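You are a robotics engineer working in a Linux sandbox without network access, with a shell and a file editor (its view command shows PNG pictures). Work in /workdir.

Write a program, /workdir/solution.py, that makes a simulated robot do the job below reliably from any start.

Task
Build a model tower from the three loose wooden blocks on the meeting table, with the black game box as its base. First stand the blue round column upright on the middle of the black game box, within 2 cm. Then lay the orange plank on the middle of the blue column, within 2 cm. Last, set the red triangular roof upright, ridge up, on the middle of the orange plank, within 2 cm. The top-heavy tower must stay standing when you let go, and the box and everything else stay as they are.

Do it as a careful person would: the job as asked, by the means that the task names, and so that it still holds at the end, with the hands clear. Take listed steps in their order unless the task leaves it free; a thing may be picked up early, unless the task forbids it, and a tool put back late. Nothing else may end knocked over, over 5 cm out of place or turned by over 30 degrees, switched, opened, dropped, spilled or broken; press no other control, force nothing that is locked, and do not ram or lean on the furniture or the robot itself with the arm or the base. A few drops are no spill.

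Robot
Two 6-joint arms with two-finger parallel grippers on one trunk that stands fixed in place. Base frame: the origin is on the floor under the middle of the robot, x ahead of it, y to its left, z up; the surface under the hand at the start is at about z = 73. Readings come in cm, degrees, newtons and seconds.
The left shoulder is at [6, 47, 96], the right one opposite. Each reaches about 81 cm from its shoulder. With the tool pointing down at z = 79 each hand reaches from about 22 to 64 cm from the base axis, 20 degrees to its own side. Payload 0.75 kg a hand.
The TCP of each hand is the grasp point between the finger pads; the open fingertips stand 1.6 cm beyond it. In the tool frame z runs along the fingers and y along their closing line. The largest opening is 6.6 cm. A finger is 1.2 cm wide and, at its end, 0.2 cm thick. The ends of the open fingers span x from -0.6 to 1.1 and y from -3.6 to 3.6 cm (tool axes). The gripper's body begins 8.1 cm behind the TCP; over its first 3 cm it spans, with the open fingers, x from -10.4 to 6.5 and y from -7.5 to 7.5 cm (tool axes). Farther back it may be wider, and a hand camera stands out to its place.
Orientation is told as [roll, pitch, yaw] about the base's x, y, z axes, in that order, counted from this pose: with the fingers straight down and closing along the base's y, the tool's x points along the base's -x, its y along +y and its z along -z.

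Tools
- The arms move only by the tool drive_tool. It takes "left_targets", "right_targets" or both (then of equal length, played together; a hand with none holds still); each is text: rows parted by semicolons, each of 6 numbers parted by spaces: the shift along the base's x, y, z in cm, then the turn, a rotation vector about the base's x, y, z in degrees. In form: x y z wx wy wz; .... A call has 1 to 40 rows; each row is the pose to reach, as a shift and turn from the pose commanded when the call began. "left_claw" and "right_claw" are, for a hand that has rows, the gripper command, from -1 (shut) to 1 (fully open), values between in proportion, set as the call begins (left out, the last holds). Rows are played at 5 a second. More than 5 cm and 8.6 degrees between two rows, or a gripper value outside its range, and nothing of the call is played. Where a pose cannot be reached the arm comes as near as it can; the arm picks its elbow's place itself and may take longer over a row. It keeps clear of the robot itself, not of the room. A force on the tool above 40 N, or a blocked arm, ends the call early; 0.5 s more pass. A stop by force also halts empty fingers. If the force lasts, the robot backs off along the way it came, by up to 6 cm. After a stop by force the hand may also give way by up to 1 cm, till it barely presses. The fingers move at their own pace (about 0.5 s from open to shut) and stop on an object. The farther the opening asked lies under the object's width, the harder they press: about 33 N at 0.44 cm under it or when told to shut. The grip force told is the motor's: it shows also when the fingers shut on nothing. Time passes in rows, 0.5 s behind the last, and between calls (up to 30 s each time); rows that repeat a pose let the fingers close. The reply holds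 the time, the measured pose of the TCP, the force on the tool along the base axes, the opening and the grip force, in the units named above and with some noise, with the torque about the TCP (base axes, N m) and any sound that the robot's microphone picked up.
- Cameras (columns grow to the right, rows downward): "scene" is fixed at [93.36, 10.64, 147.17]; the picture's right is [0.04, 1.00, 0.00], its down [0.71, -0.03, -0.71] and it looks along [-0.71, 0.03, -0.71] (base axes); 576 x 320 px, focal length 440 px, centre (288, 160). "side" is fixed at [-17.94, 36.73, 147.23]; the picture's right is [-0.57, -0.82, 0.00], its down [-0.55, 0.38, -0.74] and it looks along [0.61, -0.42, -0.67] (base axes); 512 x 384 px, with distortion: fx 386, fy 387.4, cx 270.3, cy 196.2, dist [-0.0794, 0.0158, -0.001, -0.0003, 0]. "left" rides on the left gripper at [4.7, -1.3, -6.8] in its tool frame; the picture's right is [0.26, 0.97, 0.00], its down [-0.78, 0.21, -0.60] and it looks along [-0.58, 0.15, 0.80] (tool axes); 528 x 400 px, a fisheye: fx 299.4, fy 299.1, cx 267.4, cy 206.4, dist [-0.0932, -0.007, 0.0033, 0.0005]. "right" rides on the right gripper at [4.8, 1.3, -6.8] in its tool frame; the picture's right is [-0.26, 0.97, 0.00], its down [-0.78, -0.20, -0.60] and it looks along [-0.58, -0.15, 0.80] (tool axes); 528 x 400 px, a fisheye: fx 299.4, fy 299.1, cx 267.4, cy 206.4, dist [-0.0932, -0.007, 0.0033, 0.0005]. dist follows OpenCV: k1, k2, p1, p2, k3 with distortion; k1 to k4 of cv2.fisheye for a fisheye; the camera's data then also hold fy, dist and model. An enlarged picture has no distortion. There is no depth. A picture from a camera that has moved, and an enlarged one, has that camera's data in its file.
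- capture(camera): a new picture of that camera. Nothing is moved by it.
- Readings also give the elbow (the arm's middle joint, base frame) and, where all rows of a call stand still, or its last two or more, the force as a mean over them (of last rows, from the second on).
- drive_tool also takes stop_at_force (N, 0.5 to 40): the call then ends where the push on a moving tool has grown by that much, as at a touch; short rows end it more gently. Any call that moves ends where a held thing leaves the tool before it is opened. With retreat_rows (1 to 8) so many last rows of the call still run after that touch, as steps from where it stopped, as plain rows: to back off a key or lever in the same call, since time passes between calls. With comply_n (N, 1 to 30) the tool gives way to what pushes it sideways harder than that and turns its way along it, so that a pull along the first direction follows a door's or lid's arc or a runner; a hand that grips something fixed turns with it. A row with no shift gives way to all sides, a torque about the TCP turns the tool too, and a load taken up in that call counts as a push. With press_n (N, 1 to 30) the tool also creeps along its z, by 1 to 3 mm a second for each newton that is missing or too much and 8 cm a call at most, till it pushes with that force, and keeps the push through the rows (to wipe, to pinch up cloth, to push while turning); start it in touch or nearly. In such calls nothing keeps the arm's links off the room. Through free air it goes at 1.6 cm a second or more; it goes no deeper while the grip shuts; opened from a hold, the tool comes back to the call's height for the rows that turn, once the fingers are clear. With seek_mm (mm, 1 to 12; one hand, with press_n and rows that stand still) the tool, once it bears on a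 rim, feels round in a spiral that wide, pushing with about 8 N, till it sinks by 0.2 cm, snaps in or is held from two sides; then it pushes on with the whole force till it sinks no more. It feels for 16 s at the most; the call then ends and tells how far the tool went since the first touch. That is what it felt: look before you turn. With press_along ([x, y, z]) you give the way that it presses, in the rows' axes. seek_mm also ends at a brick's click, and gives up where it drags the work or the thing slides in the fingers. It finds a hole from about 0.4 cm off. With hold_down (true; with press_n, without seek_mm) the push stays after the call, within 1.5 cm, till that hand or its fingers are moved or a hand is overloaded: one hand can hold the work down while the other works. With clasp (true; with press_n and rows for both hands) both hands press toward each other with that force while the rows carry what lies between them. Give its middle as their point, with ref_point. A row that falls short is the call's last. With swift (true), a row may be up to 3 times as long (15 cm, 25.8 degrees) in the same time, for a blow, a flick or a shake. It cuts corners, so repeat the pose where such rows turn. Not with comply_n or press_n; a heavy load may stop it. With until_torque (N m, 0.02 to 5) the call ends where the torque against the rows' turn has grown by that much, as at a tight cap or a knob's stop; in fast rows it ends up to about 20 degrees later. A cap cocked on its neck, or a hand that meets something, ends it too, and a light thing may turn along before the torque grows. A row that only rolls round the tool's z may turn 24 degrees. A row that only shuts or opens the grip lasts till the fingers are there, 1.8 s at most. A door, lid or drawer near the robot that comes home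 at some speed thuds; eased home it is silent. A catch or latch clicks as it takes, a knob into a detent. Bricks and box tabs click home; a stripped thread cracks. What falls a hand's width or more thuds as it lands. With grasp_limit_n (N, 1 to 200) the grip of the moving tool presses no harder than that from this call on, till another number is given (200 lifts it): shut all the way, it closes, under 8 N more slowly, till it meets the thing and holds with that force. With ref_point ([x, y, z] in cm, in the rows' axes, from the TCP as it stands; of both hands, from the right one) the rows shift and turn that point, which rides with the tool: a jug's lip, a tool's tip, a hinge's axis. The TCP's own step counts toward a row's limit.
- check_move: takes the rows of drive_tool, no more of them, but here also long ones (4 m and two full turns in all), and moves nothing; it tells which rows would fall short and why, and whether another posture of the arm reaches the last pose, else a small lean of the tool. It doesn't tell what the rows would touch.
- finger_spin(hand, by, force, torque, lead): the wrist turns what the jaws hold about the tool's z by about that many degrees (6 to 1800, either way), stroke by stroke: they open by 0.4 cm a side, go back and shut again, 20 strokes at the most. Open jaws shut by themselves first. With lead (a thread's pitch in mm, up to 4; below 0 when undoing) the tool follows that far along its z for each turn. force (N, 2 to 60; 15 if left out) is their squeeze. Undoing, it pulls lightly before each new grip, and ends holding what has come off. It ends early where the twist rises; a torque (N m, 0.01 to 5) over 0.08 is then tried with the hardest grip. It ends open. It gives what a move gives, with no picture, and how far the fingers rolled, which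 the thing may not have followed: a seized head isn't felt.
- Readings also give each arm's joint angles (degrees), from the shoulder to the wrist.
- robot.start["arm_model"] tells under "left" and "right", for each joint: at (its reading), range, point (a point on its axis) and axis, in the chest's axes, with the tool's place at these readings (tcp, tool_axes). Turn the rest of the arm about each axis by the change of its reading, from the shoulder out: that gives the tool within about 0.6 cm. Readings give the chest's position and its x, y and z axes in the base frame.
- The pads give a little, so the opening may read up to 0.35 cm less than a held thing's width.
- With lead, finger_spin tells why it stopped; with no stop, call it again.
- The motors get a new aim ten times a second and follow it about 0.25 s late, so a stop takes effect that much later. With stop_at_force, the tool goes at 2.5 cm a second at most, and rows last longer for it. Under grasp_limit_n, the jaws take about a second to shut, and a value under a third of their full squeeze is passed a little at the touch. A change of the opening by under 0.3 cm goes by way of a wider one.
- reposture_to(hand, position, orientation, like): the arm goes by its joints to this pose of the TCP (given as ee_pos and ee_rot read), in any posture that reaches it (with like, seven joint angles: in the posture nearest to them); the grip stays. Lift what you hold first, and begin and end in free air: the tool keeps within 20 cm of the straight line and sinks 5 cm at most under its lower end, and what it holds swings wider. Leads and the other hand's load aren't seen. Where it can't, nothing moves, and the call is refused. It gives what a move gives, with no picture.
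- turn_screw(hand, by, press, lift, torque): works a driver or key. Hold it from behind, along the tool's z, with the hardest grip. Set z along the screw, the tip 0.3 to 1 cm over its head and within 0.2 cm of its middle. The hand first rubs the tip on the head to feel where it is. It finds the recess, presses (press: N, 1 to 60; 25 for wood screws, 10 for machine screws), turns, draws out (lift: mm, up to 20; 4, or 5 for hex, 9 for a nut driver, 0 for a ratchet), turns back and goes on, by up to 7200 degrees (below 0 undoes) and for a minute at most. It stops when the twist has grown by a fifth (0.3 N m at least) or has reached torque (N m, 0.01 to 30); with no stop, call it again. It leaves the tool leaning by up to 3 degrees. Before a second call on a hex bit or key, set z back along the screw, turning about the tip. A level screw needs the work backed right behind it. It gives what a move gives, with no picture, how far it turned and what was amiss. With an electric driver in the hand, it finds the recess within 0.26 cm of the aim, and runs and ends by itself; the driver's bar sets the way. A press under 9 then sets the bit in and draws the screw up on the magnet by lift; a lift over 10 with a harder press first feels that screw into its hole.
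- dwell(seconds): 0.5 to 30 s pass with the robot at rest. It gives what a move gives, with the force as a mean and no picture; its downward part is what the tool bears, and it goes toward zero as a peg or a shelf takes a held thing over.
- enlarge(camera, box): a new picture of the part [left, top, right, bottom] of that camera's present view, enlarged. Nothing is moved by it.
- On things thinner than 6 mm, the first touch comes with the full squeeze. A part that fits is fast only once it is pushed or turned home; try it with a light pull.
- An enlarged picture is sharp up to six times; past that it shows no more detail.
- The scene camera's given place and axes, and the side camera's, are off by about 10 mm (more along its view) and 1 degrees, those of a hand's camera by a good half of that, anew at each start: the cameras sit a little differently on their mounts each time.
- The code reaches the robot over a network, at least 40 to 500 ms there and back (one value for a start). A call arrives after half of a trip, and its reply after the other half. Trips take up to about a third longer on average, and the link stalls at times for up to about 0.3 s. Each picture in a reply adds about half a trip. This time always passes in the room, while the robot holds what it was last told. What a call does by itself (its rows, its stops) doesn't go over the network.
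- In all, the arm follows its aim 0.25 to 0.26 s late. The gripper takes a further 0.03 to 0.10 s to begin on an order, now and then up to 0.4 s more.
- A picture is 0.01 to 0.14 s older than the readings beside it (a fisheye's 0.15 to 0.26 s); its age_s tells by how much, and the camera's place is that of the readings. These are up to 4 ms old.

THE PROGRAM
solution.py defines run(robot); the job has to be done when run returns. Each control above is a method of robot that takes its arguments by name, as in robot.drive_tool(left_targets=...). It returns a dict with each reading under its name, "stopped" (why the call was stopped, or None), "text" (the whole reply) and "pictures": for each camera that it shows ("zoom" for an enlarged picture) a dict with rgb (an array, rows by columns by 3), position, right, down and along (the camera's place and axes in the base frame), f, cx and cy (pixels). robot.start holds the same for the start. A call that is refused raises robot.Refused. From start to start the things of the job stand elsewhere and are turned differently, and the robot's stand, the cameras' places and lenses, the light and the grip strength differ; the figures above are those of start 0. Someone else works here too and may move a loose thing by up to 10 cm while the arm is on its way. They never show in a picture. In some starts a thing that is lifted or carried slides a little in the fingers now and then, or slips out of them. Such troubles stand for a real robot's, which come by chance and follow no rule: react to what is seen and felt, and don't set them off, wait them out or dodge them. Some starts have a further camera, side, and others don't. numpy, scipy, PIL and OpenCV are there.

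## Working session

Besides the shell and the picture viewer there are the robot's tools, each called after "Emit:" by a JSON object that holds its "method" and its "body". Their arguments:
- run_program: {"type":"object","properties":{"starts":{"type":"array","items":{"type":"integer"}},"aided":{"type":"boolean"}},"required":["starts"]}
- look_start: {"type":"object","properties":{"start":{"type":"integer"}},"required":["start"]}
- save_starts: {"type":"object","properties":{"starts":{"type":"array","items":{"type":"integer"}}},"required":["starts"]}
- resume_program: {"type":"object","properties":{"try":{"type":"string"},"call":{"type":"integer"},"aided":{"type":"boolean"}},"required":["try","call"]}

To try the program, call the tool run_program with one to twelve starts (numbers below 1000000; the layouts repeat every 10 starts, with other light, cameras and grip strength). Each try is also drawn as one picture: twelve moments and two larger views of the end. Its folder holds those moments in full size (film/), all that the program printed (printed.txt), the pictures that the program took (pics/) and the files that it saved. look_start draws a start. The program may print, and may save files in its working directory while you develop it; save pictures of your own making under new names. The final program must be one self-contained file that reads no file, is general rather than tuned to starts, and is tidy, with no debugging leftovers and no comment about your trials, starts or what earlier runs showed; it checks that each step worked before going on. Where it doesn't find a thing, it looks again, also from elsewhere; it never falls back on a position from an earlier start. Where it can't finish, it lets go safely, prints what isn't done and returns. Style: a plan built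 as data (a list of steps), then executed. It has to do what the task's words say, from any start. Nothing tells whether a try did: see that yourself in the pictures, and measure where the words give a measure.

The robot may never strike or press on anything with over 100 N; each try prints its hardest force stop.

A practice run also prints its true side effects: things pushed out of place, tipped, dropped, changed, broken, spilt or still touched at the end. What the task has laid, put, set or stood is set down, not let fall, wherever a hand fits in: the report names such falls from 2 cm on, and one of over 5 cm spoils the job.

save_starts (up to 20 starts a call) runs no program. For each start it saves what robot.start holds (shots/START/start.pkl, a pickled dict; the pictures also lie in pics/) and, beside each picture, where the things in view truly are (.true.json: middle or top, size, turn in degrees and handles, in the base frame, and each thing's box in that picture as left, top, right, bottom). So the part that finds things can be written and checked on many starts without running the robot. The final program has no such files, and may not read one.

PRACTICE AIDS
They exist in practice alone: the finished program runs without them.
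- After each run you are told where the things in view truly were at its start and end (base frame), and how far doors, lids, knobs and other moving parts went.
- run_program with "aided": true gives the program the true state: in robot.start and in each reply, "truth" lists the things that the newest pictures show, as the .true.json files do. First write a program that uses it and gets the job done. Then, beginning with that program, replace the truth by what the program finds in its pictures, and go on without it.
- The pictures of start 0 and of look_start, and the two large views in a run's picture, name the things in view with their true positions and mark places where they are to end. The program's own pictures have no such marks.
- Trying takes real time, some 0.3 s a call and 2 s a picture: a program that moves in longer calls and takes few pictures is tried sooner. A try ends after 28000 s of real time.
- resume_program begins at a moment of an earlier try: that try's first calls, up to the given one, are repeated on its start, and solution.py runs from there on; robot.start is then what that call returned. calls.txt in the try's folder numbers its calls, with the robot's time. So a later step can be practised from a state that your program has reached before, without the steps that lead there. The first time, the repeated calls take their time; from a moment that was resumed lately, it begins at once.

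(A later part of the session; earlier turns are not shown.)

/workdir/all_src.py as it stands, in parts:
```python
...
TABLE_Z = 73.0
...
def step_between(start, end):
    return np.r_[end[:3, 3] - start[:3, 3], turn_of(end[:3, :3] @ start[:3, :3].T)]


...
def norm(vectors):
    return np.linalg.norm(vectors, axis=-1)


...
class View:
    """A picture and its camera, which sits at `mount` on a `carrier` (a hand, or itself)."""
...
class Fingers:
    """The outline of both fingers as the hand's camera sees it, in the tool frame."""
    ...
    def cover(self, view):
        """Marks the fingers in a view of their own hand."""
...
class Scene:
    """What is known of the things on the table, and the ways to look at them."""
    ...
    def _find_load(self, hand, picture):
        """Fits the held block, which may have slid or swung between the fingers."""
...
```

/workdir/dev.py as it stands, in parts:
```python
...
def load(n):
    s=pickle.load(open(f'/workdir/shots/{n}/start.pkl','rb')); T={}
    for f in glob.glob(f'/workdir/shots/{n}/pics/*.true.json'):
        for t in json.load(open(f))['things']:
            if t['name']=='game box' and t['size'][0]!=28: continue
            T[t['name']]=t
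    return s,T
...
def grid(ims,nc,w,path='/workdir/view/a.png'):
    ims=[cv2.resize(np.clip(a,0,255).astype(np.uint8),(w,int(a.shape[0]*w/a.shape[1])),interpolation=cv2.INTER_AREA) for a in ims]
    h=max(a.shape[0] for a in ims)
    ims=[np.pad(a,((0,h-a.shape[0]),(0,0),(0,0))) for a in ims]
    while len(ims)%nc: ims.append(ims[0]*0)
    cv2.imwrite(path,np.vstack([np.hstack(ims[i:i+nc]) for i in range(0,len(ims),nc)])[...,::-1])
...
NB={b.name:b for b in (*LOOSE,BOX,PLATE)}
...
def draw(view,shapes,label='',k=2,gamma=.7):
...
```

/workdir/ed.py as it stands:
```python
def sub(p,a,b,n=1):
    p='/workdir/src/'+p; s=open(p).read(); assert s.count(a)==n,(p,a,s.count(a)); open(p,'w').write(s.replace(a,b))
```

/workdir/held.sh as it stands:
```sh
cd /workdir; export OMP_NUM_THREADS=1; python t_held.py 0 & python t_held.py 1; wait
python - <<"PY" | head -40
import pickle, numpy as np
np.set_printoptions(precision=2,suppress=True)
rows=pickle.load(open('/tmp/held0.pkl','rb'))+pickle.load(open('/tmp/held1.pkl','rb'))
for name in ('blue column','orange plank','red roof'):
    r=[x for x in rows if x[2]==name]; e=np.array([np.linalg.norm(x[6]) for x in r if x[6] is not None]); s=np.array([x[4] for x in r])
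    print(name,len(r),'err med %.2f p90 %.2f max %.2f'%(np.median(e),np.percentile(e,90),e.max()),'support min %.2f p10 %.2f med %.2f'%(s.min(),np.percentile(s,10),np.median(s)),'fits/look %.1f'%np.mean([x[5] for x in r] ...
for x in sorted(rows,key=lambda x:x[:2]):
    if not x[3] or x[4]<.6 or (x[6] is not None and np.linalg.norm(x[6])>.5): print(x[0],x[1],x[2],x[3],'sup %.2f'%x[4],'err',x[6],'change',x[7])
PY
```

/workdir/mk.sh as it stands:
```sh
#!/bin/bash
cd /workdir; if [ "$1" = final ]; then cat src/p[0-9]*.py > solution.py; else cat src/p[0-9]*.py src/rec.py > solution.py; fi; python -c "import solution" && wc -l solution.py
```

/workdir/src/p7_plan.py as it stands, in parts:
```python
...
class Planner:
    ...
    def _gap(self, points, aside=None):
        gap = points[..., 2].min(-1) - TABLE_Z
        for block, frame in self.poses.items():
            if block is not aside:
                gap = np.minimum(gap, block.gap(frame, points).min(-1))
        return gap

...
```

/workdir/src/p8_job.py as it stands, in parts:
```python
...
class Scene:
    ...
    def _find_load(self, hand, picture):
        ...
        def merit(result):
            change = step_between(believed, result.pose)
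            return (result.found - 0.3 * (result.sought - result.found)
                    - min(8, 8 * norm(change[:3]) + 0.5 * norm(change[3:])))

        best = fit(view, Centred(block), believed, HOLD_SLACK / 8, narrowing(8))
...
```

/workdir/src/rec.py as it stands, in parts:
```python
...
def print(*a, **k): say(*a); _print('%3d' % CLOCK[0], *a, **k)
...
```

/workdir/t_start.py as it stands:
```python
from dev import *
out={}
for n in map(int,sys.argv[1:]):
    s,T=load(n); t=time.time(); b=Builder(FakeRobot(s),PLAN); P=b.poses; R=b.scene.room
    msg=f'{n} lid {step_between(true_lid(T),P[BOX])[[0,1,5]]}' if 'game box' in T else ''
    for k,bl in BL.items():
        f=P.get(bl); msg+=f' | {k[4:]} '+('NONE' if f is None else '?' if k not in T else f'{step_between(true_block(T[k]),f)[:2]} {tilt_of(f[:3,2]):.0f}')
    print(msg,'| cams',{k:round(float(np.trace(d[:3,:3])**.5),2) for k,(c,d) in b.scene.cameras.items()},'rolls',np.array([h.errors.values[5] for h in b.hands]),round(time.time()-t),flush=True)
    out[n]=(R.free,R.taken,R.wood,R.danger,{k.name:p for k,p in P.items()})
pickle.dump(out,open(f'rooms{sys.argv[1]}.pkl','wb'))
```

```bash
cd /workdir && cat src/p2_lid.py src/p4_blocks.py
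```

```text
# ---------------------------------------------------------------- the box's lid

class Lid:
    """The print on the lid, from the lid's middle: x along the title, y toward it."""

    BLACK, SKY, SUN, TITLE = (40, 40, 40), (225, 195, 150), (225, 180, 60), (130, 128, 122)
    HILLS = [(60, 115, 65), (205, 205, 200), (50, 85, 150)]
    STATIONS = [-12.55, -8.33, -4.05, 0.1, 4.35, 8.6, 12.75]
    RIDGES = [[3.87] * 7,
              [-0.5, -0.35, 0.2, -0.62, -1.75, -0.33, -0.97],
              [-3.47, -3.3, -2.05, -3.55, -2.95, -1.6, -2.25],
              [-3.47, -5.25, -3.42, -5.92, -5.33, -6.12, -5.45],
              [-8.42] * 7]
    SUN_MIDDLE, SUN_RADII = np.array([3.85, 1.15]), np.array([2.3, 1.25])
    TITLE_CORNERS = [(-10.7, 4.95), (10.95, 4.95), (10.95, 8.65), (-10.7, 8.65)]

    def __init__(self):
        ridges = [np.column_stack([self.STATIONS, ridge]) for ridge in self.RIDGES]
        bands = [self.BLACK, self.SKY, *self.HILLS, self.BLACK]
        angles = np.linspace(0, 2 * np.pi, 25)
        sun = self.SUN_MIDDLE + self.SUN_RADII * np.column_stack([np.cos(angles), np.sin(angles)])
        self.patches = [(np.vstack([upper, lower[::-1]]), colour)
                        for upper, lower, colour in zip(ridges, ridges[1:], bands[1:])]
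        self.patches += [(sun, self.SUN), (np.array(self.TITLE_CORNERS), self.TITLE)]
        borders = [(ridge, above, below) for ridge, above, below in zip(ridges, bands, bands[1:])]
        for upper, lower, colour in zip(ridges, ridges[1:], bands[1:]):
            borders += [([upper[0], lower[0]], colour, self.BLACK),
                        ([upper[-1], lower[-1]], self.BLACK, colour)]
        borders.append((sun, self.SUN, self.SKY))
        rows = []
        for line, left, right in borders:
            for start, end in zip(line, line[1:]):
                if norm(end - start) > 0.2:
                    points, tangents = along_line([*start, 0], [*end, 0], 0.4, trim=0.05)
                    rows += [(p, t, left, right) for p, t in zip(points, tangents)]
        self.points, self.tangents, self.left, self.right = (np.array(c, float) for c in zip(*rows))

    def template(self, cell):
        """The lid seen from above, rows along y and columns along x."""
        fine = 8 / cell
        width, height = np.round(BOX_SIZE[:2] / cell).astype(int)
        image = np.full((height * 8, width * 8, 3), self.BLACK, np.float32)
        for corners, colour in self.patches:
            cv2.fillPoly(image, [np.int32((corners + BOX_SIZE[:2] / 2) * fine)], colour)
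        return cv2.resize(image, (width, height), interpolation=cv2.INTER_AREA)

    def edges(self, view, frame, reach):
        """Where the print's borders are found, within `reach` pixels of where they should be."""
        scan = Scan(view, apply(frame, self.points), self.tangents @ frame[:3, :3].T, reach, BOX)
        left, right = self.left[scan.kept], self.right[scan.kept]
        wanted = unit(left - right)[:, None]
        contrast = scan.ahead(scan.colours) - scan.behind(scan.colours)
        likeness = np.sum(unit(contrast) * wanted, -1)
        for side, colour in ((scan.ahead, left), (scan.behind, right)):
            likeness -= 0.5 * np.maximum(0, norm(tint(side(scan.colours)) - tint(colour)[:, None]) - 0.3)
        return scan.best(np.sum(scan.slope * wanted, -1), np.clip((likeness - 0.7) / 0.2, 0, 1))


def tint(colours):
    """Colours apart from their brightness; dark ones count as grey."""
    mean = colours.mean(-1, keepdims=True)
    return (colours - mean) / (mean + 40)


# ---------------------------------------------------------------- fitting shapes to pictures

@dataclass
class Edges:
    """Points of a shape, and how far along the normals they were found in a picture."""
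    points: np.ndarray
    normals: np.ndarray
    offsets: np.ndarray
    weights: np.ndarray         # from 0 to 1: how surely each was found
    shares: np.ndarray          # from 0 to 1: how much each counts; little if foreshortened or in glare


class Scan:
    """Colour profiles across a shape's edges; they run to the left of each edge's direction."""

    def __init__(self, view, points, tangents, reach, shape=None, side=3):
        """Edges are sought within `reach` pixels, and the colours beside them `side` pixels off."""
        pixels = view.pixels(points)
        self.kept = view.shows(pixels, points) & view.sees(points, shape)
        self.points, pixels = points[self.kept], pixels[self.kept]
        way = (view.pixels(self.points + 0.05 * tangents[self.kept]) - pixels) / 0.05
        self.normals = unit(np.column_stack([way[:, 1], -way[:, 0]]))
        self.reach, self.side = reach, side
        self.marks = np.arange(-reach - side, reach + side + 1.0)
        self.pixels = pixels[:, None] + self.marks[:, None] * self.normals[:, None]
        self.colours = view.sample(self.pixels)
        self.slope = gaussian_filter1d(self.colours, 0.8, axis=1, order=1, mode="nearest") * side / 3
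        dazzle = np.clip((self.colours[:, reach:-reach].min((1, 2)) - 170) / 50, 0, 0.9)
        self.shares = np.minimum(1, 1.2 * norm(way) / view.scale(self.points)) * (1 - dazzle)
        shown = view.shows(self.pixels, self.points[:, None])
        self.usable = shown & self.ahead(shown) & self.behind(shown) & (abs(self.marks) <= reach)

    def ahead(self, values):
        return np.roll(values, -self.side, axis=1)

    def behind(self, values):
        return np.roll(values, self.side, axis=1)

    def best(self, strength, likeness):
        """Each profile's most fitting peak of strength."""
        before, after = np.roll(strength, 1, axis=1), np.roll(strength, -1, axis=1)
        peak = self.usable & (strength >= before) & (strength > after) & (strength > 1.5)
        quality = peak * likeness * strength ** 2 / (strength ** 2 + 5.0 ** 2)
        chosen = np.argmax(quality * np.exp(-0.7 * (self.marks / self.reach) ** 2), axis=1)
        at = np.arange(len(chosen)), chosen
        bend = np.minimum(before[at] - 2 * strength[at] + after[at], -1e-6)
        offsets = self.marks[chosen] + np.clip(0.5 * (before[at] - after[at]) / bend, -0.5, 0.5)
        return Edges(self.points, self.normals, offsets, quality[at], self.shares)


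@dataclass
class Fit:
    """A shape as fitted to a view."""
    view: View                  # at its corrected place
    pose: np.ndarray
    doubt: np.ndarray           # about that pose
    found: float                # how many of the shape's edge points were found
    sought: float               # how many are in view

    @property
    def support(self):
        return self.found / max(1, self.sought)


def fit(view, shape, frame, slack, reaches, start=None):
    """Moves a shape within its slack, and the view's carrier within its doubt, till the edges agree.

    The carrier sets out from `start`, if that is given.
    """
    priors = view.carrier, frame
    firmness = np.linalg.inv(block_diag(view.doubt, doubt_of(slack)))
    view = copy(view)
    view.carrier = view.carrier if start is None else start
    for reach in reaches:
        edges = shape.edges(view, frame, reach)
        here = view.pixels(edges.points)
        pull = np.column_stack([np.sum((view.pixels(edges.points + 0.01 * axis) - here) * edges.normals, -1)
                                for axis in np.eye(3)]) / 0.01
        jacobian = np.hstack([-pull, -np.radians(np.cross(edges.points - view.carrier[:3, 3], pull)),
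                              pull, np.radians(np.cross(edges.points - frame[:3, 3], pull))])
        drift = np.r_[step_between(priors[0], view.carrier), step_between(priors[1], frame)]
        step = np.zeros(12)
        for scale in np.geomspace(0.7 * reach, max(0.7, 0.12 * reach), 6):
            misses = (edges.offsets - jacobian @ step) / scale
            trust = edges.weights * np.maximum(edges.shares, 0.5) / (1 + misses ** 2) ** 1.5
            weighted = jacobian.T * trust / (3.0 ** 2 * max(1, scale))
            doubt = np.linalg.inv(weighted @ jacobian + firmness)
            step = doubt @ (weighted @ edges.offsets - firmness @ drift)
        view.carrier, frame = moved(view.carrier, step[:6]), moved(frame, step[6:])
    view.doubt = doubt[:6, :6]
    edges = shape.edges(view, frame, 4)
    near = abs(edges.offsets) < np.maximum(1.5, 0.09 * view.scale(edges.points))
    return Fit(view, frame, doubt[6:, 6:], edges.shares @ (near & (edges.weights > 0.15)), edges.shares.sum())


def narrowing(reach, rounds=5):
    """Search ranges in pixels for the rounds of a fit."""
    return (*np.geomspace(np.clip(reach, 4, 45), 3, rounds).round().astype(int), 3)


LID = Lid()


def top_view(view, middle, half, cell, height, shape):
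    """The picture laid onto a level square, rows along y and columns along x, and what it shows."""
    marks = np.arange(-half + cell / 2, half, cell)
    x, y = np.meshgrid(middle[0] + marks, middle[1] + marks)
    points = np.stack([x, y, np.full_like(x, height)], -1)
    pixels = view.pixels(points)
    return view.sample(pixels).astype(np.float32), view.shows(pixels, points) & view.sees(points, shape)


def lid_candidates(view, middle, half, cell=0.5):
    """The likeliest poses of the lid in a view, from matching its print at every turn."""
    def relief(colours, shown):
        layers = np.dstack([2 * tint(colours), np.log(colours.mean(-1) + 40)]).astype(np.float32)
        weight = np.float32(shown)[..., None]

        def around(values):
            return (cv2.GaussianBlur(values * weight, (0, 0), 2 / cell)
                    / (cv2.GaussianBlur(weight, (0, 0), 2 / cell)[..., None] + 1e-3))

        layers = (layers - around(layers)) * weight
        return layers / np.sqrt(around(layers ** 2).sum(-1, keepdims=True) + 0.1 ** 2)

    image = relief(*top_view(view, middle, half, cell, LID_Z, BOX))
    template = LID.template(cell)
    template = relief(template, np.ones(template.shape[:2]))
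    centre = (len(image) - 1) / 2
    peaks = []
    for yaw in range(0, 360, 5):
        turned = cv2.warpAffine(image, cv2.getRotationMatrix2D((centre, centre), yaw, 1), image.shape[:2])
        _, score, _, corner = cv2.minMaxLoc(cv2.matchTemplate(turned, template, cv2.TM_CCORR))
        offset = (np.add(corner, (np.array(template.shape[1::-1]) - 1) / 2) - centre) * cell
        peaks.append((score, pose([*middle[:2], LID_Z], rot([0, 0, yaw])) @ pose([*offset, 0])))
    return [frame for _, frame in sorted(peaks, key=lambda peak: -peak[0])[:6]]


def find_lid(view, believed):
    """The lid as fitted in a view, where it is believed to be or anywhere else; None if not there."""
    def poses():
        if believed is not None:
            yield believed
        yield from lid_candidates(view, WORK_MIDDLE, 55)

    for frame in poses():
        lid = fit(view, LID, frame, (3, 3, 1e-3, 1e-3, 1e-3, 8), narrowing(16))
        if lid.found >= 100 and lid.support >= 0.5:
            return lid
    return None


def align(view, lid, start=None):
    """The view at the place that the lid's print tells; None if too little of that is made out."""
    loose, fits = copy(view), []
    for loose.doubt in (view.doubt, 16 * view.doubt):
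        rough = fit(loose, LID, lid, FIRM, narrowing(max(8, 2.5 * loose.play(lid[:3, 3])), 7), start)
        fine = fit(view, LID, lid, FIRM, narrowing(4, 2), rough.view.carrier)
        fits.append(fine if fine.found > 0.75 * rough.found else rough)
    best = max(fits, key=lambda result: result.found)
    step = step_between(view.carrier, best.view.carrier)
    likely = start is not None or step @ np.linalg.solve(view.doubt + doubt_of([0.25] * 6), step) < 6 ** 2
    return best.view if likely and best.found >= 25 and best.support >= 0.55 else None


# ---------------------------------------------------------------- the blocks

class Block:
    """A convex block. Its frame lies in the middle of its foot, with z up and y across its width."""

    ROUNDING = 0.1

    def __init__(self, name, corners, hues=None, pinches=(), tumbles=(), ridged=False):
        self.name, self.hues = name, hues
        self.pinches = pinches          # where it can be gripped: how far from its middle, and how high
        self.corners = np.array(corners, float)
        self.low, self.high = self.corners.min(0), self.corners.max(0)
        self.width, self.height = self.high[1] - self.low[1], self.high[2]
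        self.middle = self.corners.mean(0)
        self.round = len(self.corners) > 8
        self.rests = [rot(turn) for turn in [(0, 0, 0), *tumbles]]
        self.flips = np.array([np.eye(4), pose(self.height * UP, rot([0, 180, 0]))][:1 if ridged else 2])
        hull = ConvexHull(self.corners)
        self.planes = np.unique(hull.equations.round(6), axis=0)
        borders = [(*self.corners[np.intersect1d(hull.simplices[one], hull.simplices[other])],
                    hull.equations[one, :3], hull.equations[other, :3])
                   for one, others in enumerate(hull.neighbors) for other in others
                   if one < other and hull.equations[one, :3] @ hull.equations[other, :3] < 0.999]
        rows = [(point, tangent, first, second) for start, end, first, second in borders
                for point, tangent in zip(*along_line(start, end, 0.25, min(0.2, norm(end - start) / 4)))]
        points, self.tangents, self.first, self.second = (np.array(column) for column in zip(*rows))
        self.flatness = np.sum(self.first * self.second, -1)
        self.cores = points - self.ROUNDING * (self.first + self.second) / (1 + self.flatness[:, None])

    def resting(self, rest, spot, yaw):
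        """The pose in which it lies on one of its faces with its middle over a spot of a surface."""
        axes = rot([0, 0, yaw]) @ self.rests[rest]
        middle, bottom = axes @ self.middle, (self.corners @ axes[2]).min()
        return pose(np.asarray(spot) - [middle[0], middle[1], bottom], axes)

    def restings(self, point, level, eye):
        """Its distinct poses on a level, upright and tumbled, in which the eye sees it around a point."""
        frames = []
        for rest in range(len(self.rests)):
            turns = 1 if self.round and not rest else 360 if self is ROOF and rest else 180
            height = apply(self.resting(rest, level * UP, 0), self.middle)[2]
            x, y, _ = eye + (point - eye) * (eye[2] - height) / (eye[2] - point[2])
            frames += [self.resting(rest, [x, y, level], yaw) for yaw in range(0, turns, 12)]
        return frames

    def settled(self, frame, level):
        """The pose that it takes when let go in this one, on a surface at that height."""
        poses = [(alike, rest) for alike in self.alike(frame) for rest in range(len(self.rests))]
        alike, rest = max(poses, key=lambda pair: pair[0][2, :3] @ self.rests[pair[1]][2])
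        yaw = turn_of(alike[:3, :3] @ self.rests[rest].T)[2]
        return self.resting(rest, [*apply(frame, self.middle)[:2], level], yaw)

    def tilted(self, frame, angle):
        """This pose tipped about the block's y, with an edge left at the level of its foot."""
        tipped = frame @ pose(axes=rot([0, angle, 0]))
        return moved(tipped, (frame[2, 3] - apply(tipped, self.corners)[:, 2].min()) * UP)

    def on_side(self, frame):
        """Whether its width stands upright, so that no fingers can span it."""
        return not self.round and abs(frame[2, 1]) > 0.9

    def stands_round(self, frame):
        return self.round and abs(frame[2, 2]) > 0.9

    def alike(self, frame):
        """The poses that look the same as this one."""
        spins = pose(axes=rot(np.outer(range(0, 360, 10 if self.round else 180), UP)))
        return (frame @ spins @ self.flips[:, None]).reshape(-1, 4, 4)

    def gap(self, frame, points):
        """About how far the points lie from it."""
        local = apply(inverse(frame), points)
        beyond = np.maximum(self.low - local, local - self.high)
        if self.round:
            beyond[..., :2] = norm(local[..., :2])[..., None] - self.width / 2
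        return beyond.max(-1)

    def paint(self, colours):
        """How much the colours look like this block's, from 0 to 1."""
        red, green, blue = np.moveaxis(colours, -1, 0)
        hue = np.degrees(np.arctan2(3 ** 0.5 * (green - blue), 2 * red - green - blue))
        middle, spread, fade = self.hues
        rich = np.ptp(colours, axis=-1) / (colours.max(-1) + 20)
        return np.clip(1 - (abs(wrap(hue - middle)) - spread) / fade, 0, 1) * np.clip(rich / 0.15 - 0.7, 0, 1)

    def covers(self, frame, eye, points, margin=0.2):
        """Which of the points it hides from the eye."""
        to_local = inverse(frame)
        points = points + 3 * margin * unit(eye - points)
        start = self.planes[:, :3] @ apply(to_local, eye) + self.planes[:, 3] - margin
        end = apply(to_local, points) @ self.planes[:, :3].T + self.planes[:, 3] - margin
        crossing = start / np.where(abs(start - end) < 1e-9, 1e-9, start - end)
        enters = np.where(start > 0, np.where(end < 0, crossing, 2), 0).max(-1)
        leaves = np.where((start <= 0) & (end > 0), crossing, 1).min(-1)
        return enters < leaves

    def outline(self, frame, eye):
        """Points on its visible edges, their directions, and which of them bound its silhouette."""
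        sight = unit(self.cores - apply(inverse(frame), eye))
        first, second = -np.sum(self.first * sight, -1), -np.sum(self.second * sight, -1)
        rim = (first > 0) != (second > 0)
        shown = rim | ((np.minimum(first, second) > 0.08) & (self.flatness < 0.8))
        across = unit(np.cross(self.tangents, sight))
        sense = np.sign(np.sum(across * (self.first + self.second), -1))[:, None]
        bulge = np.where(rim[:, None], across * sense, unit(self.first + self.second))
        return (apply(frame, (self.cores + self.ROUNDING * bulge)[shown]),
                (self.tangents * sense)[shown] @ frame[:3, :3].T, rim[shown])

    def edges(self, view, frame, reach):
        points, tangents, rim = self.outline(frame, view.camera[:3, 3])
        middle = apply(frame, self.middle)
        scale = view.scale(middle)
        scan = Scan(view, points, tangents, reach, self, int(np.clip(0.22 * scale, 3, 8)))
        inner, outer = scan.behind(scan.colours), scan.ahead(scan.colours)
        core = self.paint(view.sample(view.pixels(0.6 * scan.points + 0.4 * middle)))[:, None]
        return scan.best(norm(scan.slope), self._likeness(inner, outer, rim[scan.kept, None], scale, core))

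    def _likeness(self, inner, outer, rim, scale, core=0.0):
        """How much the colours on both sides fit an edge.

        From near, glare may hide the paint; so may shade or mirroring, where it shows farther in (`core`).
        """
        step = norm(inner - outer) / (0.5 * norm(inner + outer) + 40)
        paints = self.paint(np.array([inner, outer]))
        hidden = np.clip((np.min([inner, outer], -1) - 130) / 50, core, 1)
        faces = np.maximum(paints, 0.4 * nearness(scale) * hidden)
        likeness = np.where(rim, faces[0] * (1 - 0.5 * paints[1]), 0.5 * faces.min(0))
        return likeness * np.clip(step / 0.15 - 0.2, 0, 1)

    def looks(self, view, frame):
        """At this pose: how much of it would show, is painted, is in glare, and how it stands out."""
        points, _, rim = self.outline(frame, view.camera[:3, 3])
        middle = apply(frame, self.middle)

        def colours_at(scale):
            spots = middle + scale * (points[rim] - middle)
            pixels = view.pixels(spots)
            return view.sample(pixels), view.shows(pixels, spots) & view.sees(spots, self)

        inner, shown = (np.concatenate(part) for part in zip(*map(colours_at, (0.2, 0.45, 0.7))))
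        outer, around = colours_at(1.35)
        if shown.sum() < 10 or around.sum() < 10:
            return 0.0, 0.0, 0.0, 0.0
        paint = self.paint(inner[shown])
        glow = np.percentile(paint * inner[shown].max(-1), 70)
        rival = np.percentile((self.paint(outer) * outer.max(-1))[around], 60)
        return shown.mean(), paint.mean(), np.mean(inner[shown].min(-1) > 190), glow / (rival + 60)

    def search(self, view, frames, radius, count):
        """The best few of the poses, each slid across the view by up to `radius` to fit its edges."""
        grid = np.arange(-radius, radius + 0.01, 0.35)
        slides = np.stack(np.meshgrid(grid, grid), -1).reshape(-1, 2)
        slides = slides[norm(slides) <= radius + 0.01]
        results = []
        for frame in frames:
            points, tangents, rim = (part[::3] for part in self.outline(frame, view.camera[:3, 3]))
            middle = apply(frame, self.middle)
            pixels, scale = view.pixels(points), view.scale(middle)
            way = unit(view.pixels(points + 0.05 * tangents) - pixels)
            outward = np.column_stack([way[:, 1], -way[:, 0]]) * max(1.5, 0.3 * scale)
            pixels = pixels + scale * slides[:, None]
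            inner, outer = view.sample(pixels - outward), view.sample(pixels + outward)
            likeness = self._likeness(inner, outer, rim, scale)
            shown = view.shows(pixels, points) & view.shows(pixels + outward, points)
            scores = np.sum(likeness * shown, -1) / (shown.sum(-1) + 0.2 * len(points))
            best = np.argmax(scores)
            place = view.on_level(view.pixels(middle) + scale * slides[best], middle[2])
            results.append((scores[best], moved(frame, place - middle)))
        return [frame for _, frame in sorted(results, key=lambda result: -result[0])[:count]]


def nearness(scale):
    """From 0 to 1: whether a block is so large in a picture that its outline alone tells it."""
    return np.clip((scale - 9) / 6, 0, 1)


def cuboid(*spans):
    return np.stack(np.meshgrid(*spans, indexing="ij"), -1).reshape(-1, 3)


COLUMN = Block("blue column",
               [(1.8 * np.cos(a), 1.8 * np.sin(a), z) for a in np.arange(32) * np.pi / 16 for z in (0, 5)],
               hues=(-140, 15, 15), pinches=[(0, 2.5)], tumbles=[(0, 90, 0)])
PLANK = Block("orange plank", cuboid((-4, 4), (-2, 2), (0, 2)),
              hues=(26, 10, 8), pinches=[(0, 1.0), (2, 1.0), (3, 1.0)], tumbles=[(0, 90, 0), (90, 0, 0)])
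ROOF = Block("red roof", [(x, y, z) for x, z in ((-3.5, 0), (3.5, 0), (0, 3.5)) for y in (-2, 2)],
             hues=(-3, 9, 8), pinches=[(0, 1.3), (1.8, 0.9)], tumbles=[(0, 135, 0), (90, 0, 0)], ridged=True)
BOX = Block("black game box", cuboid((-14, 14), (-9.5, 9.5), (-4, 0)))
PLATE = Block("robot's base plate", cuboid((-19, 19), (-61, 61), (78.3, 83.3)))
LOOSE = (COLUMN, PLANK, ROOF)


@dataclass
class Sighting:
    """A block as fitted in one view."""
    view: View                  # at its corrected place
    pose: np.ndarray
    shown: float                # the share of the block that this view can show
    credit: float               # from 0 to 1: how surely it is the block


def sight(view, block, frames, radius):
    """The best fit of a resting block within about `radius` of one of these poses."""
    sightings = []
    starts = block.search(view, frames, radius, 3 + len(frames) // 20)
    for frame in starts + frames * (len(frames) == 1):
        shift, turn = min(radius, 1.5), 1e-3 if block.stands_round(frame) else 20
        scale = view.scale(apply(frame, block.middle))
        result = fit(view, block, frame, (shift, shift, 1e-3, 1e-3, 1e-3, turn), narrowing(0.7 * scale))
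        shown, paint, glare, glow = block.looks(result.view, result.pose)
        colour = min(1, paint / 0.8) * np.clip((glow - 0.6) / 0.35, 0, 1)
        colour = max(colour, nearness(scale) * min(1, paint / (0.4 - 0.3 * glare)))
        credit = result.support * colour * min(1, np.sqrt(shown / 0.8)) * (1 if frame[2, 2] > 0.9 else 0.93)
        sightings.append(Sighting(result.view, result.pose, shown, credit))
    return max(sightings, key=lambda sighting: sighting.credit)


def colour_peaks(view, block, middle, half, level, count, cell=0.5):
    """Points over a level where a patch of the block's size and colour stands out all round."""
    height = level + block.middle[2]
    image, shown = top_view(view, middle, half, cell, height, block)
    value = np.float32(block.paint(image) * np.log(1 + np.ptp(image, axis=-1) / 30))
    weight = cv2.GaussianBlur(np.float32(shown), (0, 0), 0.7 / cell)
    core = cv2.GaussianBlur(value * shown, (0, 0), 0.7 / cell) / (weight + 1e-3)
    angles = np.arange(12) * np.pi / 6
    ring = [np.roll(np.where(weight > 0.3, core, np.nan), np.round(shift).astype(int), (0, 1))
            for shift in 5.5 / cell * np.column_stack([np.cos(angles), np.sin(angles)])]
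    lift = np.sort(np.nan_to_num(core - np.array(ring), nan=0.1), axis=0)[1:6].mean(0) * (weight > 0.5)
    lift = cv2.GaussianBlur(np.float32(lift), (0, 0), 0.8 / cell)
    rows, columns = np.nonzero((lift == cv2.dilate(lift, np.ones((11, 11)))) & (lift > 0.04))
    spots = np.array(middle[:2]) - half + cell * (np.column_stack([columns, rows]) + 0.5)
    return [np.r_[spots[index], height] for index in np.argsort(-lift[rows, columns])[:count]]


class Clues:
    """What close looks and the hands have told of a block's whereabouts."""

    def __init__(self):
        self.last_place = None
        self.decoys = []                # places where it seemed to be, but wasn't

    def trust(self, frame):
        """How much a sighting in this pose counts."""
        far = self.last_place is not None and norm((frame[:3, 3] - self.last_place)[:2]) > 20
        return 0.3 ** (far + sum(norm(frame[:3, 3] - decoy) < 3 for decoy in self.decoys))


def find_block(views, block, lid, tops, believed, clues):
    """The block's pose that the views agree on best, or None if none convinces.

    It is sought where it is believed to be, on the table, on the lid and on the `tops` of other blocks.
    """
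    def merit(frame):
        checks = [sight(view, block, [frame], 1.05) for view in views]
        return sum(max(check.credit - 0.45, -0.15 * check.shown) for check in checks) * clues.trust(frame)

    rated = [] if believed is None else [(merit(believed) + 0.2, believed)]
    if rated and rated[0][0] > 0.8:
        return believed
    for view in views:
        peaks = colour_peaks(view, block, WORK_MIDDLE, 45, TABLE_Z, 8 if block is PLANK else 4)
        points = [point for point in peaks if BOX.gap(lid, point) > 0]
        points += [point for point in colour_peaks(view, block, lid[:3, 3], 20, LID_Z, 3)
                   if BOX.gap(lid, point - block.middle) < 1]
        points += [top + block.middle for top in tops]
        eye = view.camera[:3, 3]
        sightings = [sight(view, block, block.restings(point, point[2] - block.middle[2], eye), 2.0)
                     for point in points]
        if believed is not None:
            sightings.append(sight(view, block, [believed], 3.5))
        sightings.sort(key=lambda sighting: -sighting.credit * clues.trust(sighting.pose))
        rated += [(merit(sighting.pose) + 0.01 * sighting.credit, sighting.pose)
                  for sighting in sightings[:2] if sighting.credit > 0.45]
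    score, frame = max(rated, key=lambda pair: pair[0], default=(0, None))
    return frame if score > 0.12 else None
```

```bash
cd /workdir && cat > /tmp/e.py <<'EOF'
from ed import sub
sub('p8_job.py', '''            return (result.found - 0.3 * (result.sought - result.found)
                    - min(8, 8 * norm(change[:3]) + 0.5 * norm(change[3:])))
''', '''            surprise = min(12, 8 * norm(change[:3]) + 0.5 * norm(change[3:]))
            return 100 * result.found / (result.sought + 20) - surprise
''')
sub('p7_plan.py', '''        gap = points[..., 2].min(-1) - TABLE_Z
''', '''        gap = points[..., 2].min(-1) - TABLE_Z + 0.3        # the fingertips may just reach the table
''')
EOF
PYTHONPATH=. python /tmp/e.py && ./mk.sh && cat t_held_show.py && cat dev.py | head -40 && time bash held.sh
```

```text
1855 solution.py
from dev import *
S=pickle.load(open('held.pkl','rb')); ims=[]
want=[a.split(':') for a in sys.argv[1:]]
for seq in S:
    for i,L in enumerate(seq):
        if [L['run'],str(L['call'])] in want:
            block=NB[L['load']]; v=View(L['pic'],np.eye(4),mount=L['mount']); Fingers(L['opening']).cover(v)
            hold=seq[0]['hold2'] if L['run']=='013_start69' else L['hold2']
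            r=fit(v,Centred(block),hold@pose(block.middle),HOLD_SLACK/8,narrowing(8))
            im=draw(v,[(block,r.pose@pose(-block.middle))],'',k=3)[100:950,400:1150].copy()
            cv2.putText(im,f"{L['run']} {L['call']} {r.found:.0f}/{r.sought:.0f}",(5,30),0,1,(255,255,0),2); ims.append(im)
grid(ims,3,560)
import glob, pickle, json, sys, time
src=''.join(open(f).read() for f in sorted(glob.glob('/workdir/src/p[0-9]*.py')))
exec(compile(src,'/workdir/all_src.py','exec')); open('/workdir/all_src.py','w').write(src)
np.set_printoptions(precision=2,suppress=True,linewidth=200)
def load(n):
    s=pickle.load(open(f'/workdir/shots/{n}/start.pkl','rb')); T={}
    for f in glob.glob(f'/workdir/shots/{n}/pics/*.true.json'):
        for t in json.load(open(f))['things']:
            if t['name']=='game box' and t['size'][0]!=28: continue
            T[t['name']]=t
    return s,T
def true_lid(T):
    t=T['game box']; return pose([*t['centre'][:2],77],rot([0,0,t['yaw']]))
def grid(ims,nc,w,path='/workdir/view/a.png'):
    ims=[cv2.resize(np.clip(a,0,255).astype(np.uint8),(w,int(a.shape[0]*w/a.shape[1])),interpolation=cv2.INTER_AREA) for a in ims]
    h=max(a.shape[0] for a in ims)
    ims=[np.pad(a,((0,h-a.shape[0]),(0,0),(0,0))) for a in ims]
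    while len(ims)%nc: ims.append(ims[0]*0)
    cv2.imwrite(path,np.vstack([np.hstack(ims[i:i+nc]) for i in range(0,len(ims),nc)])[...,::-1])
BL={'toy column':COLUMN,'toy plank':PLANK,'toy roof':ROOF}
def true_block(t): return pose([*t['centre'][:2],t['foot_top_z'][0]],rot([0,0,t['yaw']]))
class FakeRobot:
    def __init__(s,st): s.start=st
NB={b.name:b for b in (*LOOSE,BOX,PLATE)}
def log_of(run): return pickle.load(open(glob.glob(f'/workdir/runs/{run}*/log.pkl')[0],'rb'))
def looks_of(run):
    """dict(call, picture, state, truth, inspect) for each look of a run"""
    out=[]; n=0; pics={}; tr=None
    for e in log_of(run):
        if e[0]=='call':
            n+=1
            if e[1]=='capture': pics.update(e[3]['pictures']); tr=e[3].get('truth')
        elif e[0]=='look': out.append(dict(call=n,pic=pics[e[1]['side']],st=e[1],truth=tr,inspect=None))
        elif e[0]=='inspect': out[-1]['inspect']=e[1:]
    return out
def view_of(L):
    st=L['st']; v=View(L['pic'],st['after'],st['doubt'],st['mount']); Fingers(st['opening']).cover(v); v.screens={NB[k]:p for k,p in st['poses'].items()}
    if st['load'] and st['hold2'] is not None: v.held=NB[st['load']],st['hold2']
    return v
def draw(view,shapes,label='',k=2,gamma=.7):
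time 50.13138723373413
time 74.84941816329956
blue column 205 err med 0.15 p90 0.23 max 0.38 support min 0.55 p10 0.77 med 0.93 fits/look 17.1
orange plank 245 err med 0.20 p90 0.34 max 0.59 support min 0.73 p10 0.87 med 0.94 fits/look 7.0
red roof 201 err med 0.17 p90 0.29 max 0.39 support min 0.82 p10 0.91 med 0.98 fits/look 2.9
006_start1 128 orange plank True sup 0.94 err [ 0.37  0.07 -0.45] change [ 0.05 -0.   -0.03]
008_start6 78 orange plank True sup 0.75 err [-0.14  0.21  0.44] change [ 0.02 -0.   -0.02]
014_start12 26 blue column True sup 0.55 err [-0.06 -0.07 -0.  ] change [-0.05  0.01 -0.01]
real	1m15.609s
user	2m3.420s
sys	0m2.169s
```

```bash
cd /workdir && export OMP_NUM_THREADS=1 && cat > t_held_seq.py <<'EOF'
from dev import *
import types
S=pickle.load(open('held.pkl','rb')); ims=[]
want=[a.split(':') for a in sys.argv[1:]]
for seq in S:
    if not any([L['run'],str(L['call'])] in want for L in seq): continue
    block=NB[seq[0]['load']]; h=types.SimpleNamespace(load=block,hold=seq[0]['hold'])
    for L in seq:
        h.mount,h.opening,h.pose=L['mount'],L['opening'],L['pose']
        Scene._find_load(types.SimpleNamespace(poses={NB[k]:p for k,p in L['poses'].items()}),h,L['pic'])
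        print(L['run'],L['call'],step_between(L['hold2'],h.hold))
        if [L['run'],str(L['call'])] in want:
            v=View(L['pic'],np.eye(4),mount=L['mount']); Fingers(L['opening']).cover(v)
            im=draw(v,[(block,h.hold)],'',k=3)[100:950,400:1150].copy()
            cv2.putText(im,f"{L['run']} {L['call']}",(5,30),0,1,(255,255,0),2); ims.append(im)
grid(ims,4,450)
EOF
python t_held_seq.py 006_start1:73 006_start1:77 006_start1:86 006_start1:90
```

```text
006_start1 67 [-0.    0.01  0.02 -0.24 -0.2   0.07]
006_start1 70 [-0.02  0.02  0.03 -0.22 -0.44  0.17]
006_start1 73 [ -0.02   0.07   0.24   0.69 -24.78  -0.54]
006_start1 77 [  0.25   0.04   0.26   0.57 -21.68   0.76]
006_start1 86 [  0.24   0.02   0.26   0.76 -21.51   0.85]
006_start1 90 [  0.35  -0.01   0.02   0.75 -21.48   1.29]
```

View /workdir/view/a.png

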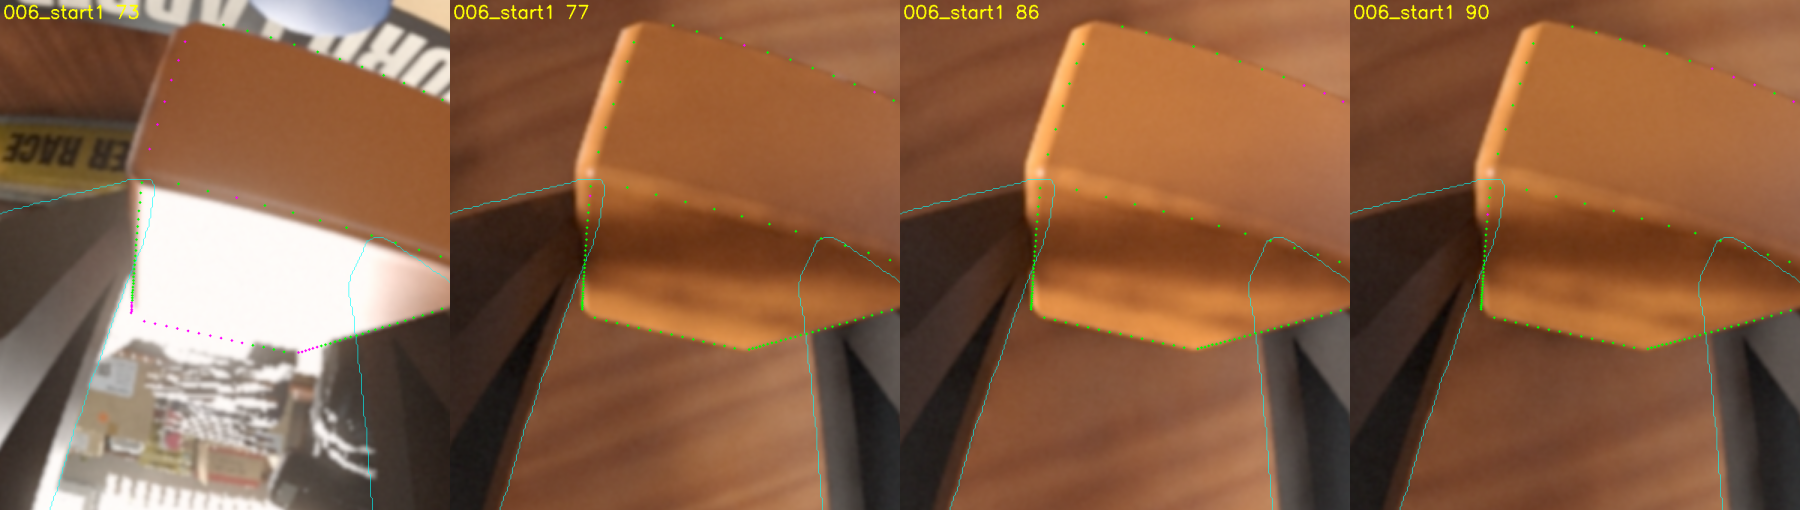

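```bash
cd /workdir && rm -rf src_v5 && cp -r src src_v5 && ./mk.sh final && awk 'length>110{print FILENAME": "FNR}' solution.py; grep -n -i -E "truth|open\(|pickle|debug|dbg|start [0-9]" solution.py; python -m pyflakes solution.py 2>&1 | head; OMP_NUM_THREADS=1 timeout 550 python t_start.py 0 1 2 3 4 5 6 7 8 9 2>&1 | tail -15
```

```text
1774 solution.py
python3.13: No module named pyflakes
0 lid [-0.04 -0.42 -2.07] | column [ 0.58 -0.09] 0 | plank [ 0.38 -0.47] 0 | roof [-0.23 -0.05] 0 | cams {'scene': 0.86, 'side': 0.94} rolls [-0.27  0.06] 23
1 lid [0.42 0.34 0.09] | column [0.44 0.4 ] 0 | plank [0.12 0.11] 0 | roof [0.29 0.29] 0 | cams {'scene': 0.85, 'side': 0.78} rolls [ 0.2  -0.16] 23
2 lid [0.06 0.25 0.96] | column [-0.22  0.26] 0 | plank [-0.5   0.36] 0 | roof [0.19 0.02] 0 | cams {'scene': 0.86, 'side': 1.01} rolls [ 0.   -0.15] 24
3 lid [-0.42  0.28  0.59] | column [-0.48  0.35] 0 | plank [-0.3   0.25] 0 | roof [-0.29  0.05] 0 | cams {'scene': 0.88, 'side': 0.86} rolls [-0.15 -0.03] 24
4 lid [-0.97 -0.95 -0.76] | column [-0.72 -0.92] 0 | plank [-0.96 -1.24] 0 | roof [-0.85 -0.86] 0 | cams {'scene': 0.88, 'side': 1.12} rolls [ 0.13 -0.05] 26
5 lid [-0.66 -0.55  0.69] | column [-0.75 -0.42] 0 | plank [-0.64 -0.75] 0 | roof [-0.62 -0.7 ] 0 | cams {'scene': 0.87, 'side': 0.91} rolls [ 0.16 -0.29] 25
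6 lid [ 0.08 -0.12  0.31] | column [ 0.06 -0.05] 0 | plank [ 0.32 -0.14] 0 | roof [ 0.16 -0.64] 0 | cams {'scene': 1.04, 'side': 1.0} rolls [-0.14  0.03] 26
7 lid [-0.37  0.69  0.19] | column [-0.24  0.54] 0 | plank [-0.21  0.52] 0 | roof [-0.4   0.58] 0 | cams {'scene': 0.87, 'side': 0.91} rolls [-0.01 -0.03] 28
8 lid [-0.11 -0.38  0.33] | column [-0.06 -0.23] 0 | plank [-0.2  -0.36] 0 | roof [-0.19 -0.28] 0 | cams {'scene': 0.85, 'side': 0.79} rolls [-0.02  0.01] 29
9 lid [0.34 0.19 1.03] | column [0.25 0.28] 0 | plank [-0.16  0.02] 0 | roof [ 0.28 -0.04] 0 | cams {'scene': 0.89, 'side': 0.79} rolls [ 0.06 -0.27] 26
```

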